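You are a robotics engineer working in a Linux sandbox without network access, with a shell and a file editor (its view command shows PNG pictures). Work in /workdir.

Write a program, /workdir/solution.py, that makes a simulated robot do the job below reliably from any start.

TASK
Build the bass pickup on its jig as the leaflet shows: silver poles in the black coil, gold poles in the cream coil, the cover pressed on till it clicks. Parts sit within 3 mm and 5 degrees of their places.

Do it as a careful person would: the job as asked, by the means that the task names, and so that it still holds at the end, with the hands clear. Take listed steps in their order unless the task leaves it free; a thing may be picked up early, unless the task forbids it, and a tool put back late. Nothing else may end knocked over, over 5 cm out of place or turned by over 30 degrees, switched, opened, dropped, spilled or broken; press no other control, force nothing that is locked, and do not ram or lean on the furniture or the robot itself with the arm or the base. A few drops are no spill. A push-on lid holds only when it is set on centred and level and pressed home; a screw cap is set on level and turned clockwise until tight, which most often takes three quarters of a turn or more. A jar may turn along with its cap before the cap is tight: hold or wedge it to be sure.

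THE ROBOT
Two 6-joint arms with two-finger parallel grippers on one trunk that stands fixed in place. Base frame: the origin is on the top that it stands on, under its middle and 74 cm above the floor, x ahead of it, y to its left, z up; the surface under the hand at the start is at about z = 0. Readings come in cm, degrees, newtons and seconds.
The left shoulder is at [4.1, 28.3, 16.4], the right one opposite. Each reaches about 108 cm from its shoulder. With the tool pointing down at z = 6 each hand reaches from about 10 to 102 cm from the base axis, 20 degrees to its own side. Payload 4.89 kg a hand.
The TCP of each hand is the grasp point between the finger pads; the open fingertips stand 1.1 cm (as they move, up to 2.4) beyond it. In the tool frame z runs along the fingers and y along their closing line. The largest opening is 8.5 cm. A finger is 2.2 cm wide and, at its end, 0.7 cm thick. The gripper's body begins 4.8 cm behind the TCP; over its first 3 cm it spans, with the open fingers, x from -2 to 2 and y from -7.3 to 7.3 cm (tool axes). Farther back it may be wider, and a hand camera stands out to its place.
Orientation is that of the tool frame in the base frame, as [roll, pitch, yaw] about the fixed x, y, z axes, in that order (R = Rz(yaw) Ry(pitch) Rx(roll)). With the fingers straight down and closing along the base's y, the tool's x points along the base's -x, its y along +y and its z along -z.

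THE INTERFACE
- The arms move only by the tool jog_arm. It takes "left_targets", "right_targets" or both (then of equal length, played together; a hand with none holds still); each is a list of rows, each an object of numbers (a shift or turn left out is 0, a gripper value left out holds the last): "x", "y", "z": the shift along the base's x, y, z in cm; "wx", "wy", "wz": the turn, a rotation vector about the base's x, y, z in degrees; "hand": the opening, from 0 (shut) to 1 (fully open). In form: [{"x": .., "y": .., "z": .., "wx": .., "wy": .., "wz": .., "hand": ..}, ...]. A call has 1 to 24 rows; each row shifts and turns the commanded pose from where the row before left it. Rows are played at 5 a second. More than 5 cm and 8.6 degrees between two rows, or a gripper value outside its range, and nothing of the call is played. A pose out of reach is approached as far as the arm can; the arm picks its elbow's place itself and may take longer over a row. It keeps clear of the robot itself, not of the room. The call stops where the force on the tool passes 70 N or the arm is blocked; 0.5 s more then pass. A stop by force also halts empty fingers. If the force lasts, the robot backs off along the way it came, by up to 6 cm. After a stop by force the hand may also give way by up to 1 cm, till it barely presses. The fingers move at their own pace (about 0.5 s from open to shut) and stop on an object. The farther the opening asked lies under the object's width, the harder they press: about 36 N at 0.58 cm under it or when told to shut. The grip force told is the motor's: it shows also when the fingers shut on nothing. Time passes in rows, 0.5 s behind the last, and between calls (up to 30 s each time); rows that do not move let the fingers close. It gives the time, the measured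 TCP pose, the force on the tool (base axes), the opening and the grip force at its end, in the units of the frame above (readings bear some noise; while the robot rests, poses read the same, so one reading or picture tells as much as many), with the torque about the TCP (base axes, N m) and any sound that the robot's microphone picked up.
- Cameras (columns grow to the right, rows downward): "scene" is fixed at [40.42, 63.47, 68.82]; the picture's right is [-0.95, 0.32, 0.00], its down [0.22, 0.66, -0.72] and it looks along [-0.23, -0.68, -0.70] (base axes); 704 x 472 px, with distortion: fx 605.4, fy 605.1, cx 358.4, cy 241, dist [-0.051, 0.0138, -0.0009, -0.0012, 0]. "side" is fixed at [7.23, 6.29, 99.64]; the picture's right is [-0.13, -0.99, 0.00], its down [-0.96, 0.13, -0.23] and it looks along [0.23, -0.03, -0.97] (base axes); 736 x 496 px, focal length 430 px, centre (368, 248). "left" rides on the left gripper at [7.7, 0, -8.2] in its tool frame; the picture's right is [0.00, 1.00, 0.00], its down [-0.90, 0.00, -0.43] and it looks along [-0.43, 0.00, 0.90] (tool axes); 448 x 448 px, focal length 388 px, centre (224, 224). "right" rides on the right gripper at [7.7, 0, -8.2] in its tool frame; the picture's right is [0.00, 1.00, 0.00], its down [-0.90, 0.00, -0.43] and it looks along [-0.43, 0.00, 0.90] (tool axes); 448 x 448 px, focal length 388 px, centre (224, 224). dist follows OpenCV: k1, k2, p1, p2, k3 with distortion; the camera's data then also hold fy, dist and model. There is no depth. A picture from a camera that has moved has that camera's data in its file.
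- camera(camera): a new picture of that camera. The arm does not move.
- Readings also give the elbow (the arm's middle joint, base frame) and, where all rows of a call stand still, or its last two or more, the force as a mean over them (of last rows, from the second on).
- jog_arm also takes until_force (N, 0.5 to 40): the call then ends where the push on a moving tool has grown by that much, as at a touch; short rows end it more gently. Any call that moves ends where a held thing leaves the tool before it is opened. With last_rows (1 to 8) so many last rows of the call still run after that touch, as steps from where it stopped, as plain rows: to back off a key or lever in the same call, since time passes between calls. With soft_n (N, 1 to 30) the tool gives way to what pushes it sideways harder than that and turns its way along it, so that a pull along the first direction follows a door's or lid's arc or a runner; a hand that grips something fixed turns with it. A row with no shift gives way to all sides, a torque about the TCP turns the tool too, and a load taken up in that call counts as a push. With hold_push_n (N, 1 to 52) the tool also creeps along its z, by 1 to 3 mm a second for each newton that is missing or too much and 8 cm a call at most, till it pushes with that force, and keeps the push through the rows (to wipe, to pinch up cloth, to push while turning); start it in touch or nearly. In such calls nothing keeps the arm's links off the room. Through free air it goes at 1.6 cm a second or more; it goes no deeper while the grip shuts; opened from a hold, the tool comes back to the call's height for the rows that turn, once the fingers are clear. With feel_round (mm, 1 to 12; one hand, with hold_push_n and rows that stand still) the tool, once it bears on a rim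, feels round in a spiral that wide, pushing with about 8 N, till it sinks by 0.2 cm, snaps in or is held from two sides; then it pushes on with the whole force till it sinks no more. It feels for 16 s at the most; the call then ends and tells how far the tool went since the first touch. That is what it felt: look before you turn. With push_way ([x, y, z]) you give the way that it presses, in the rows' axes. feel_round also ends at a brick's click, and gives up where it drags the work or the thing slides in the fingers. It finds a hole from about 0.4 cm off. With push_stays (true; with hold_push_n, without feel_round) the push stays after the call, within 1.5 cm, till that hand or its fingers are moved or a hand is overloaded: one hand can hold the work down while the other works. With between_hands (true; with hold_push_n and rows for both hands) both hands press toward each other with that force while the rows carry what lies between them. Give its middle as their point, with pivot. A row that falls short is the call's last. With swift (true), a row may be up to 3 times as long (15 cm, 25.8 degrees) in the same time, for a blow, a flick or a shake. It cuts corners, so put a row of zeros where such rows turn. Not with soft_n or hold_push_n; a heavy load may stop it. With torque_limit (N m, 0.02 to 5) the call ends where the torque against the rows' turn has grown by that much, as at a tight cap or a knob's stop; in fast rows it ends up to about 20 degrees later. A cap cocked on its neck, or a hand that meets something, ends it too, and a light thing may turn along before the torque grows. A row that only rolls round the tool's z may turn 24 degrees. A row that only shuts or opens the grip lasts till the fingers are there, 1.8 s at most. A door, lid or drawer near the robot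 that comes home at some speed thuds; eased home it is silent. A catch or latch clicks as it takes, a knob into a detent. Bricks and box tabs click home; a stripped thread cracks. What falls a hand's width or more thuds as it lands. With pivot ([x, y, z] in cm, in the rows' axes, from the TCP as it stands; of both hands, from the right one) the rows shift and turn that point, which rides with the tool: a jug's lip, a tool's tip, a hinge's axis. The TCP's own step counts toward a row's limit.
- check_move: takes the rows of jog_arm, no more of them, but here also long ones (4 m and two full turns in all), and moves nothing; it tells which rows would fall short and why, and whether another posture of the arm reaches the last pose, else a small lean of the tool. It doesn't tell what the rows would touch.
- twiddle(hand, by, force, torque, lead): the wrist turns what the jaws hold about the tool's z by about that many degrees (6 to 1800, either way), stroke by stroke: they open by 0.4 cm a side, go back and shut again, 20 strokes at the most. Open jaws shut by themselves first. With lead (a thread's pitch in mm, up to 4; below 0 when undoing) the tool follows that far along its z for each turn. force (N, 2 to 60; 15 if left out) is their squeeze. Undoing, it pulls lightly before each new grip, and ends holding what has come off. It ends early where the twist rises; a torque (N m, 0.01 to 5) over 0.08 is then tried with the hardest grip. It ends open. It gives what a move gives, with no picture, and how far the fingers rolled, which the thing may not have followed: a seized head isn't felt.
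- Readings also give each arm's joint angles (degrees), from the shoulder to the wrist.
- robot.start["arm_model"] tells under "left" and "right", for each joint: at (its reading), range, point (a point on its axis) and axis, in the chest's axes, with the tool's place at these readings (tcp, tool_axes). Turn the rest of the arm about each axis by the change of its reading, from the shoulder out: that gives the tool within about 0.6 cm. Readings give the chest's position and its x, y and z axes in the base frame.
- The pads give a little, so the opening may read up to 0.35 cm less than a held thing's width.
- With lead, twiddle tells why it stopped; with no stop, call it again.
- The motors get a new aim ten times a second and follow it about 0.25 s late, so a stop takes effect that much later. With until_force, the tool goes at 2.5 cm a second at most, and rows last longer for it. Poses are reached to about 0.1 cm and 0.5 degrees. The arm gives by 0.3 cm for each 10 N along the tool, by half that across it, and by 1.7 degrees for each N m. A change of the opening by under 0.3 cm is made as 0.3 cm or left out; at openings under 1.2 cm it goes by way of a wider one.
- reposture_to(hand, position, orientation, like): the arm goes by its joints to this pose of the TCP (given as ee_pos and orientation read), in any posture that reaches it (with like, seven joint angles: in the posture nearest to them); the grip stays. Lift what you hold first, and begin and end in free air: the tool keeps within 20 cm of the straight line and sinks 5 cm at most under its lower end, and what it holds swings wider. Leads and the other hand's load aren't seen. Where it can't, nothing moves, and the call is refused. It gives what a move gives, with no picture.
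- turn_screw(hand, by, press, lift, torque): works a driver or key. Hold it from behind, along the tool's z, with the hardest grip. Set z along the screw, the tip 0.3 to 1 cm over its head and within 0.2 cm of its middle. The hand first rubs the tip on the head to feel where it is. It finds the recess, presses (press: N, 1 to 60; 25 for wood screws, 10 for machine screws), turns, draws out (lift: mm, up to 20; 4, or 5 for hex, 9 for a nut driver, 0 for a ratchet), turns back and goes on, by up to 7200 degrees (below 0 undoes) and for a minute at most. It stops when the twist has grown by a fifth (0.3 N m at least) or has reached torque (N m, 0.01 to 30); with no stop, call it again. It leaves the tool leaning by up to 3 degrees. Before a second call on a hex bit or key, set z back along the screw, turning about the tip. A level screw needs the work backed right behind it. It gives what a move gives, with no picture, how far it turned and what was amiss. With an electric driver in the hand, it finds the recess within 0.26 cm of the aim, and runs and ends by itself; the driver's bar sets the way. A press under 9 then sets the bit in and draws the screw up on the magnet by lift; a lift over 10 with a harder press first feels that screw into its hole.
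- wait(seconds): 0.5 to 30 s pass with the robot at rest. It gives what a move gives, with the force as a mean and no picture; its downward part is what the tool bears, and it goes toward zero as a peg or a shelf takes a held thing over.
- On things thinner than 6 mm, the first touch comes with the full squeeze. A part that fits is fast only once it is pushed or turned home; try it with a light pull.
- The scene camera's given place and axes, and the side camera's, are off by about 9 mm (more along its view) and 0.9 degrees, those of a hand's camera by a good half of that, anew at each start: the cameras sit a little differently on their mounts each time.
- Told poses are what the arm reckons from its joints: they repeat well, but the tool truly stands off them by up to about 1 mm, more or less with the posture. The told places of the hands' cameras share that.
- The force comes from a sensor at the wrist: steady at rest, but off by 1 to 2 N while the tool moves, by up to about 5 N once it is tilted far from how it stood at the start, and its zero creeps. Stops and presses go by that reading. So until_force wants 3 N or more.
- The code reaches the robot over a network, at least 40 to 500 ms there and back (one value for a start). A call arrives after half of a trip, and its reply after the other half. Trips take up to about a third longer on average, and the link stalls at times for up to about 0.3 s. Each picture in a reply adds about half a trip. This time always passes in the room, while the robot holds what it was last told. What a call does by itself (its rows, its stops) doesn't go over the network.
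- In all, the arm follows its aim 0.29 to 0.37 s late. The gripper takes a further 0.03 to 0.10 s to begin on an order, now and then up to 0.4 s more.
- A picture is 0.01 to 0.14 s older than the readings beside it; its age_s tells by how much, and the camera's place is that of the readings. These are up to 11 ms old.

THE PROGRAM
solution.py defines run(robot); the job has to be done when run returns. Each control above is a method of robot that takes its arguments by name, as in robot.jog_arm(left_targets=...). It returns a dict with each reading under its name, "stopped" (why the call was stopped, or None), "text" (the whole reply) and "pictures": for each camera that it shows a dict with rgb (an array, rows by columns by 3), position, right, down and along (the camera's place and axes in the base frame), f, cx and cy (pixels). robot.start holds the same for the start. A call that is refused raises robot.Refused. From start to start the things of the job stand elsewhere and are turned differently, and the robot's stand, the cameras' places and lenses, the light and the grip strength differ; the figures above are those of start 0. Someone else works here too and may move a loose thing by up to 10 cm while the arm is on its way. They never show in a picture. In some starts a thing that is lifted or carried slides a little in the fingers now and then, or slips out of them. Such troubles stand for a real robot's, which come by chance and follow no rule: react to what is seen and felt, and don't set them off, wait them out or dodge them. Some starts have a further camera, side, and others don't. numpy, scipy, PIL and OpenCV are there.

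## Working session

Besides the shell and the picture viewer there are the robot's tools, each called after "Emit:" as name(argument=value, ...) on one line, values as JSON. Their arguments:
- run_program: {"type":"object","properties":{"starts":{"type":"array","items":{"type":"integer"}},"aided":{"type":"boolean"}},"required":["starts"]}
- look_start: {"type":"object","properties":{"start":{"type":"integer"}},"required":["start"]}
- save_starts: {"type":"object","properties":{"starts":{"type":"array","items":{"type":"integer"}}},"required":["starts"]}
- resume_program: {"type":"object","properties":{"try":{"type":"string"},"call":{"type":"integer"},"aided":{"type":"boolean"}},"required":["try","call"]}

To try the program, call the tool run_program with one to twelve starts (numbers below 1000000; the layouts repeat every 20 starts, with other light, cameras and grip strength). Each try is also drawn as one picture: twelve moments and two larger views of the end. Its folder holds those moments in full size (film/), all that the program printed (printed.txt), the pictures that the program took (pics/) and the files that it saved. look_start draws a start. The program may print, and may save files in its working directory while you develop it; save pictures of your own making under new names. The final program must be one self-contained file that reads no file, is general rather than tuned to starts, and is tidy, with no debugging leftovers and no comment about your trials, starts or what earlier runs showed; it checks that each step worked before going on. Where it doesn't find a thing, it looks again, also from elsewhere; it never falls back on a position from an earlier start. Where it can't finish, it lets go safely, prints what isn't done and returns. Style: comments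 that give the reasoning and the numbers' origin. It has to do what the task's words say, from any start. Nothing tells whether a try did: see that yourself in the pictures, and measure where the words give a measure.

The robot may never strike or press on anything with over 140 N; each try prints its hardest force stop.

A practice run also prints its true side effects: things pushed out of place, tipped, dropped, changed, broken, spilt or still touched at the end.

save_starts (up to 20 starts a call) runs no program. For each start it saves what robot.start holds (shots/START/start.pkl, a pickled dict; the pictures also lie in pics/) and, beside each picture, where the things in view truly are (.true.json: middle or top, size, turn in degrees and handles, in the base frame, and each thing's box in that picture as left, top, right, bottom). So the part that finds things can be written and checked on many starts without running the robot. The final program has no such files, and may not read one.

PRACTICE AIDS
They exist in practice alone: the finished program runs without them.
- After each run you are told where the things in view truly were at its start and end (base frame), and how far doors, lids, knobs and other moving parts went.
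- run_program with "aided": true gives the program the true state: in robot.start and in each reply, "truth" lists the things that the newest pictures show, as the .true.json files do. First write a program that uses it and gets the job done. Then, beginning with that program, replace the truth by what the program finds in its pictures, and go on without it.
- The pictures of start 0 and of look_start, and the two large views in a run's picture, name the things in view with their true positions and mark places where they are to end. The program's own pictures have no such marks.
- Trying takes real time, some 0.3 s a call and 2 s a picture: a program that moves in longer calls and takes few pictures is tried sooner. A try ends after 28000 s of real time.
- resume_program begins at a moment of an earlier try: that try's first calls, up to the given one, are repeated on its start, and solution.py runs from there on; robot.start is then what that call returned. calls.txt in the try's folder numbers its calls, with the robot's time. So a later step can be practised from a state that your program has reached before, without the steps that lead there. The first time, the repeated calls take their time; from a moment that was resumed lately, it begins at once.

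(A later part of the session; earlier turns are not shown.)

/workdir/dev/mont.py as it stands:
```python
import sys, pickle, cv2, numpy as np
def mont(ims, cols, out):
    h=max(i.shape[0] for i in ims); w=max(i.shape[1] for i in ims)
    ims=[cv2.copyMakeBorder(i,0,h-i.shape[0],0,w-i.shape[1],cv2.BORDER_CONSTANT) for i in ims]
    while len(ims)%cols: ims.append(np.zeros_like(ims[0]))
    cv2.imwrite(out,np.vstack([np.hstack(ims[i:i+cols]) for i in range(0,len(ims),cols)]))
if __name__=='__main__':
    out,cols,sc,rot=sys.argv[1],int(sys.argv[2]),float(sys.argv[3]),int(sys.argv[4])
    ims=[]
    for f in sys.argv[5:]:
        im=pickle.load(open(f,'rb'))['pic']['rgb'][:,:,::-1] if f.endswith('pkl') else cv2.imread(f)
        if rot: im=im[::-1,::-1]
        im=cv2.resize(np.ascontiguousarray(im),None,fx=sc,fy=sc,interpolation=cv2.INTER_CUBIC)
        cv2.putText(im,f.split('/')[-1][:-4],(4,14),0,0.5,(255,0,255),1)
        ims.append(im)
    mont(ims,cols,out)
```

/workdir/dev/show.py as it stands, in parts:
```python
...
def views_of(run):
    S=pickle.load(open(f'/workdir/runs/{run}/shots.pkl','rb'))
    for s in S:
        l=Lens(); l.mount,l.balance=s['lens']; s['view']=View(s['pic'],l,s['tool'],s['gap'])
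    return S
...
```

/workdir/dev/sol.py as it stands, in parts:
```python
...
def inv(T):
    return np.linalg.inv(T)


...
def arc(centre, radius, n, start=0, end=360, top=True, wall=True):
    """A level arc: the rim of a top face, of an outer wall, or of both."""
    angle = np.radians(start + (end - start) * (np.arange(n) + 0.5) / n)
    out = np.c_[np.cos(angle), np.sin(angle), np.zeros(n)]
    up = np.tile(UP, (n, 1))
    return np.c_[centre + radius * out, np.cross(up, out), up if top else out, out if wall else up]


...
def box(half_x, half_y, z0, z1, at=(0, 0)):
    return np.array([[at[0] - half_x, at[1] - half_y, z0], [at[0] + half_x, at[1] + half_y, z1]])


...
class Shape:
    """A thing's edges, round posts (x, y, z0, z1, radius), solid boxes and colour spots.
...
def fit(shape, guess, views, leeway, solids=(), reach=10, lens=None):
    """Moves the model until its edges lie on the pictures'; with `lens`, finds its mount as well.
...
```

View /workdir/view/a.png

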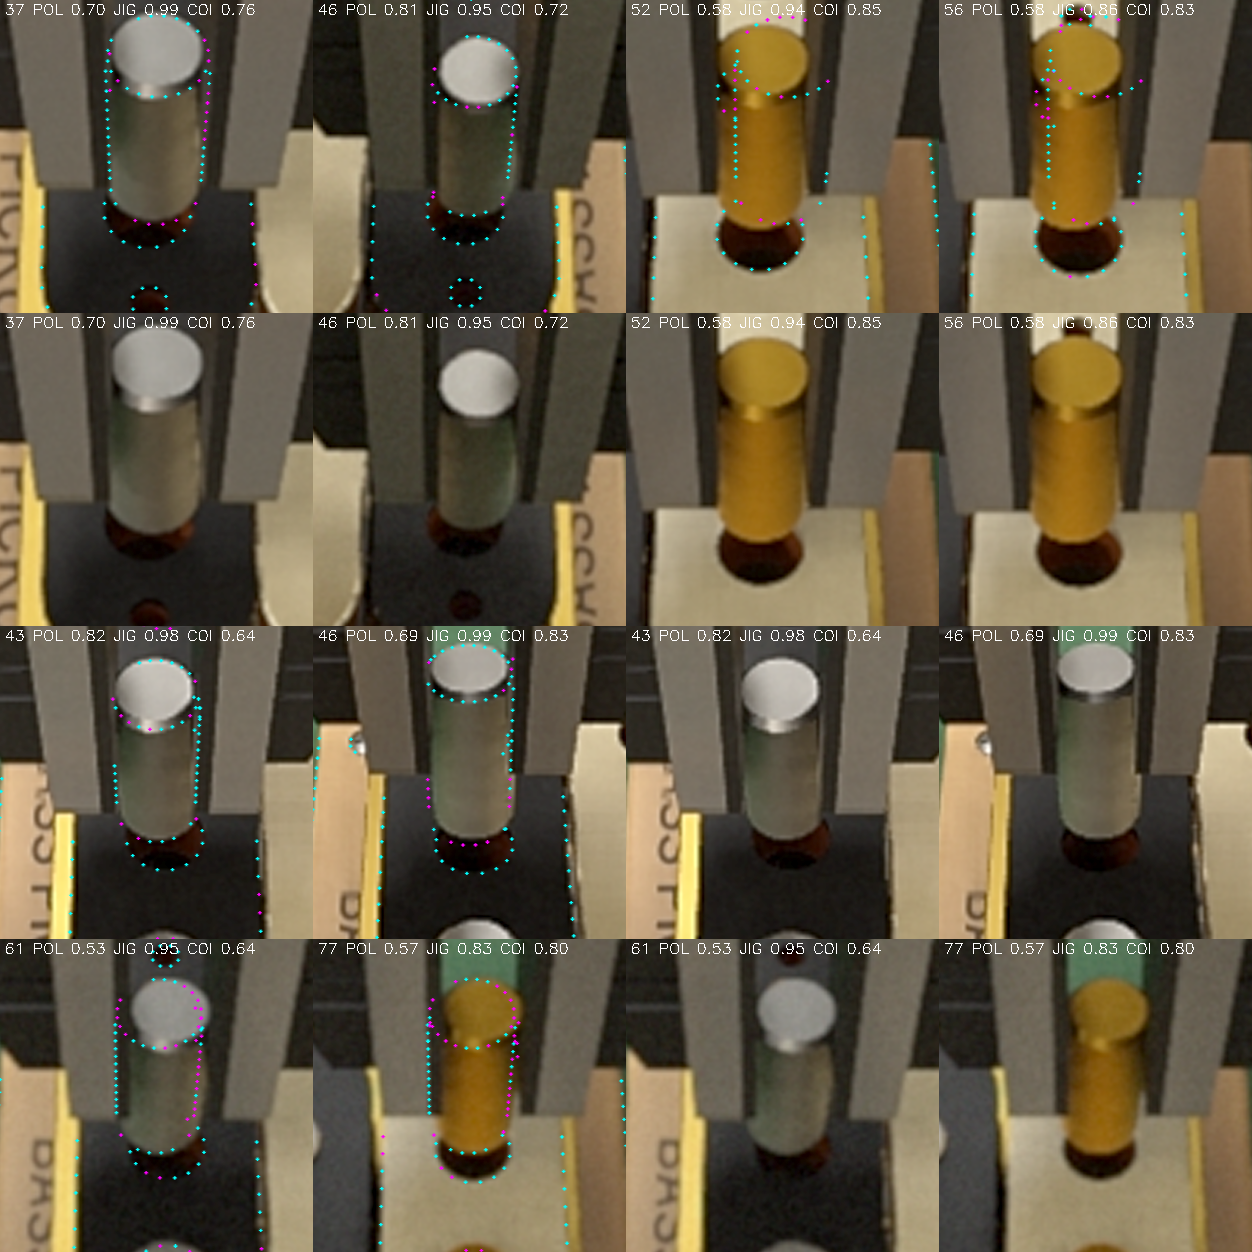

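```bash
cd /workdir; cat > dev/t2.py <<'E'
import sys; sys.path.insert(0,'/workdir/dev')
from show import *
np.set_printoptions(precision=2,suppress=True,linewidth=200)
R={r:views_of(f'011_start{r}') for r in (0,1,2,4,6,8)}
def trial(shape,show=False,reach=10):
    qs=[];res=[];dx=[]
    for r,S in R.items():
        out=[];Y={'l':[],'r':[]}; first=None
        for i,s in enumerate(S):
            if s['gap']<1.1 and s['fits'] and s['fits'][0]['shape']=='POLE':
                f=s['fits'][0]; g=inv(s['tool'])@f['guess']; g[1,3]=0
                T,q=fit(shape,s['tool']@g,[s['view']],np.array([0.5,0.1,0.015,.002,.002,.0005]),reach=reach)
                p=(inv(s['tool'])@T)[:3,3]
                out.append('%d%s y%.2f dx%.2f q%.2f'%(i,s['side'][0],p[1],p[0]-g[0,3],q)); qs.append(q); Y[s['side'][0]].append(p[1]); dx.append(p[0]-g[0,3])
        for v in Y.values(): res+=list(np.array(v)-np.median(v)) if len(v)>1 else []
        if show: print(r,' | '.join(out))
    return 'q %.2f min %.2f ysd %.3f ymax %.2f dx %.3f sd %.3f'%(np.mean(qs),min(qs),np.std(res),np.abs(res).max(),np.median(dx),np.std(dx))
for rt in (0.39,0.41,0.43,0.45):
  for foot in (None,0.40,0.43):
    sh=Shape(2.2,[arc([0,0,2.2],rt,24,wall=False)]+([arc([0,0,0],foot,20,top=False)] if foot else []),[box(.38,.38,0,2.2)])
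    print(rt,foot,trial(sh))
sh=Shape(2.2,[arc([0,0,2.2],.42,24,wall=False),arc([0,0,0],.42,20,top=False)],[box(.38,.38,0,2.2)])
print(trial(sh,True))
E
python3 dev/t2.py
```

```text
0.39 None q 0.97 min 0.75 ysd 0.015 ymax 0.05 dx -0.036 sd 0.075
0.39 0.4 q 0.90 min 0.70 ysd 0.015 ymax 0.05 dx -0.030 sd 0.073
0.39 0.43 q 0.94 min 0.73 ysd 0.014 ymax 0.04 dx -0.036 sd 0.075
0.41 None q 0.95 min 0.83 ysd 0.016 ymax 0.04 dx -0.045 sd 0.078
0.41 0.4 q 0.84 min 0.63 ysd 0.016 ymax 0.05 dx -0.032 sd 0.076
0.41 0.43 q 0.91 min 0.72 ysd 0.014 ymax 0.04 dx -0.037 sd 0.075
0.43 None q 0.73 min 0.48 ysd 0.023 ymax 0.07 dx -0.046 sd 0.092
0.43 0.4 q 0.70 min 0.50 ysd 0.029 ymax 0.08 dx -0.010 sd 0.075
0.43 0.43 q 0.74 min 0.50 ysd 0.023 ymax 0.06 dx -0.033 sd 0.076
0.45 None q 0.69 min 0.44 ysd 0.041 ymax 0.10 dx -0.003 sd 0.099
0.45 0.4 q 0.74 min 0.54 ysd 0.030 ymax 0.09 dx 0.018 sd 0.078
0.45 0.43 q 0.71 min 0.58 ysd 0.035 ymax 0.10 dx -0.008 sd 0.086
0 54l y0.06 dx-0.01 q0.81 | 57l y0.02 dx-0.05 q0.74 | 60r y-0.08 dx0.09 q0.64 | 61r y-0.05 dx0.08 q0.76 | 64r y-0.07 dx-0.05 q0.88 | 67l y0.04 dx-0.06 q0.75 | 70l y0.01 dx-0.01 q0.79 | 73r y-0.06 dx0.17 q0.62 | 74r y-0.04 dx0.15 q0.68 | 77r y-0.07 dx0.07 q0.60
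1 37r y0.07 dx0.01 q0.79 | 40l y0.00 dx-0.10 q0.81 | 43r y0.04 dx-0.00 q0.72 | 46l y0.03 dx-0.00 q0.86 | 49r y0.07 dx0.02 q0.86 | 52r y0.04 dx-0.05 q0.73 | 53r y0.05 dx-0.01 q0.67 | 56r y0.04 dx-0.05 q0.73 | 57r y0.03 dx-0.01 q0.67 | 60l y-0.00 dx-0.04 q0.89
2 40r y0.05 dx-0.06 q0.83 | 43r y0.05 dx-0.00 q0.87 | 46r y0.06 dx-0.06 q0.97 | 49r y0.08 dx-0.05 q0.76 | 52r y0.05 dx-0.06 q0.77 | 55l y0.04 dx-0.02 q0.79 | 58l y0.04 dx-0.01 q0.76 | 61r y0.07 dx-0.03 q0.80
4 37r y-0.04 dx0.05 q0.77 | 38r y-0.06 dx0.04 q0.77 | 41r y-0.03 dx-0.03 q0.77 | 46r y-0.04 dx-0.05 q0.76 | 49r y-0.00 dx0.04 q0.81 | 52r y-0.03 dx0.03 q0.90 | 55r y-0.06 dx-0.05 q0.75 | 58l y0.01 dx-0.06 q0.83 | 61r y-0.05 dx0.06 q0.67
6 40l y0.00 dx-0.06 q0.82 | 43r y0.03 dx-0.14 q0.73 | 46r y0.04 dx0.18 q0.74 | 47r y0.05 dx0.16 q0.77 | 51r y0.07 dx-0.10 q0.66 | 54r y0.06 dx0.02 q0.71 | 55r y0.03 dx-0.01 q0.67 | 58r y0.09 dx-0.07 q0.83 | 61r y0.07 dx-0.15 q0.86 | 62r y0.07 dx-0.16 q0.86 | 65r y0.07 dx-0.06 q0.67
8 37l y-0.01 dx-0.05 q0.85 | 40l y0.00 dx-0.10 q0.81 | 43r y0.04 dx-0.03 q0.86 | 46r y0.02 dx-0.03 q0.77 | 49l y-0.03 dx-0.07 q0.77 | 52r y-0.03 dx0.09 q0.73 | 55r y0.03 dx0.00 q0.83 | 58r y0.04 dx-0.06 q0.76
q 0.77 min 0.60 ysd 0.017 ymax 0.05 dx -0.028 sd 0.074
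```

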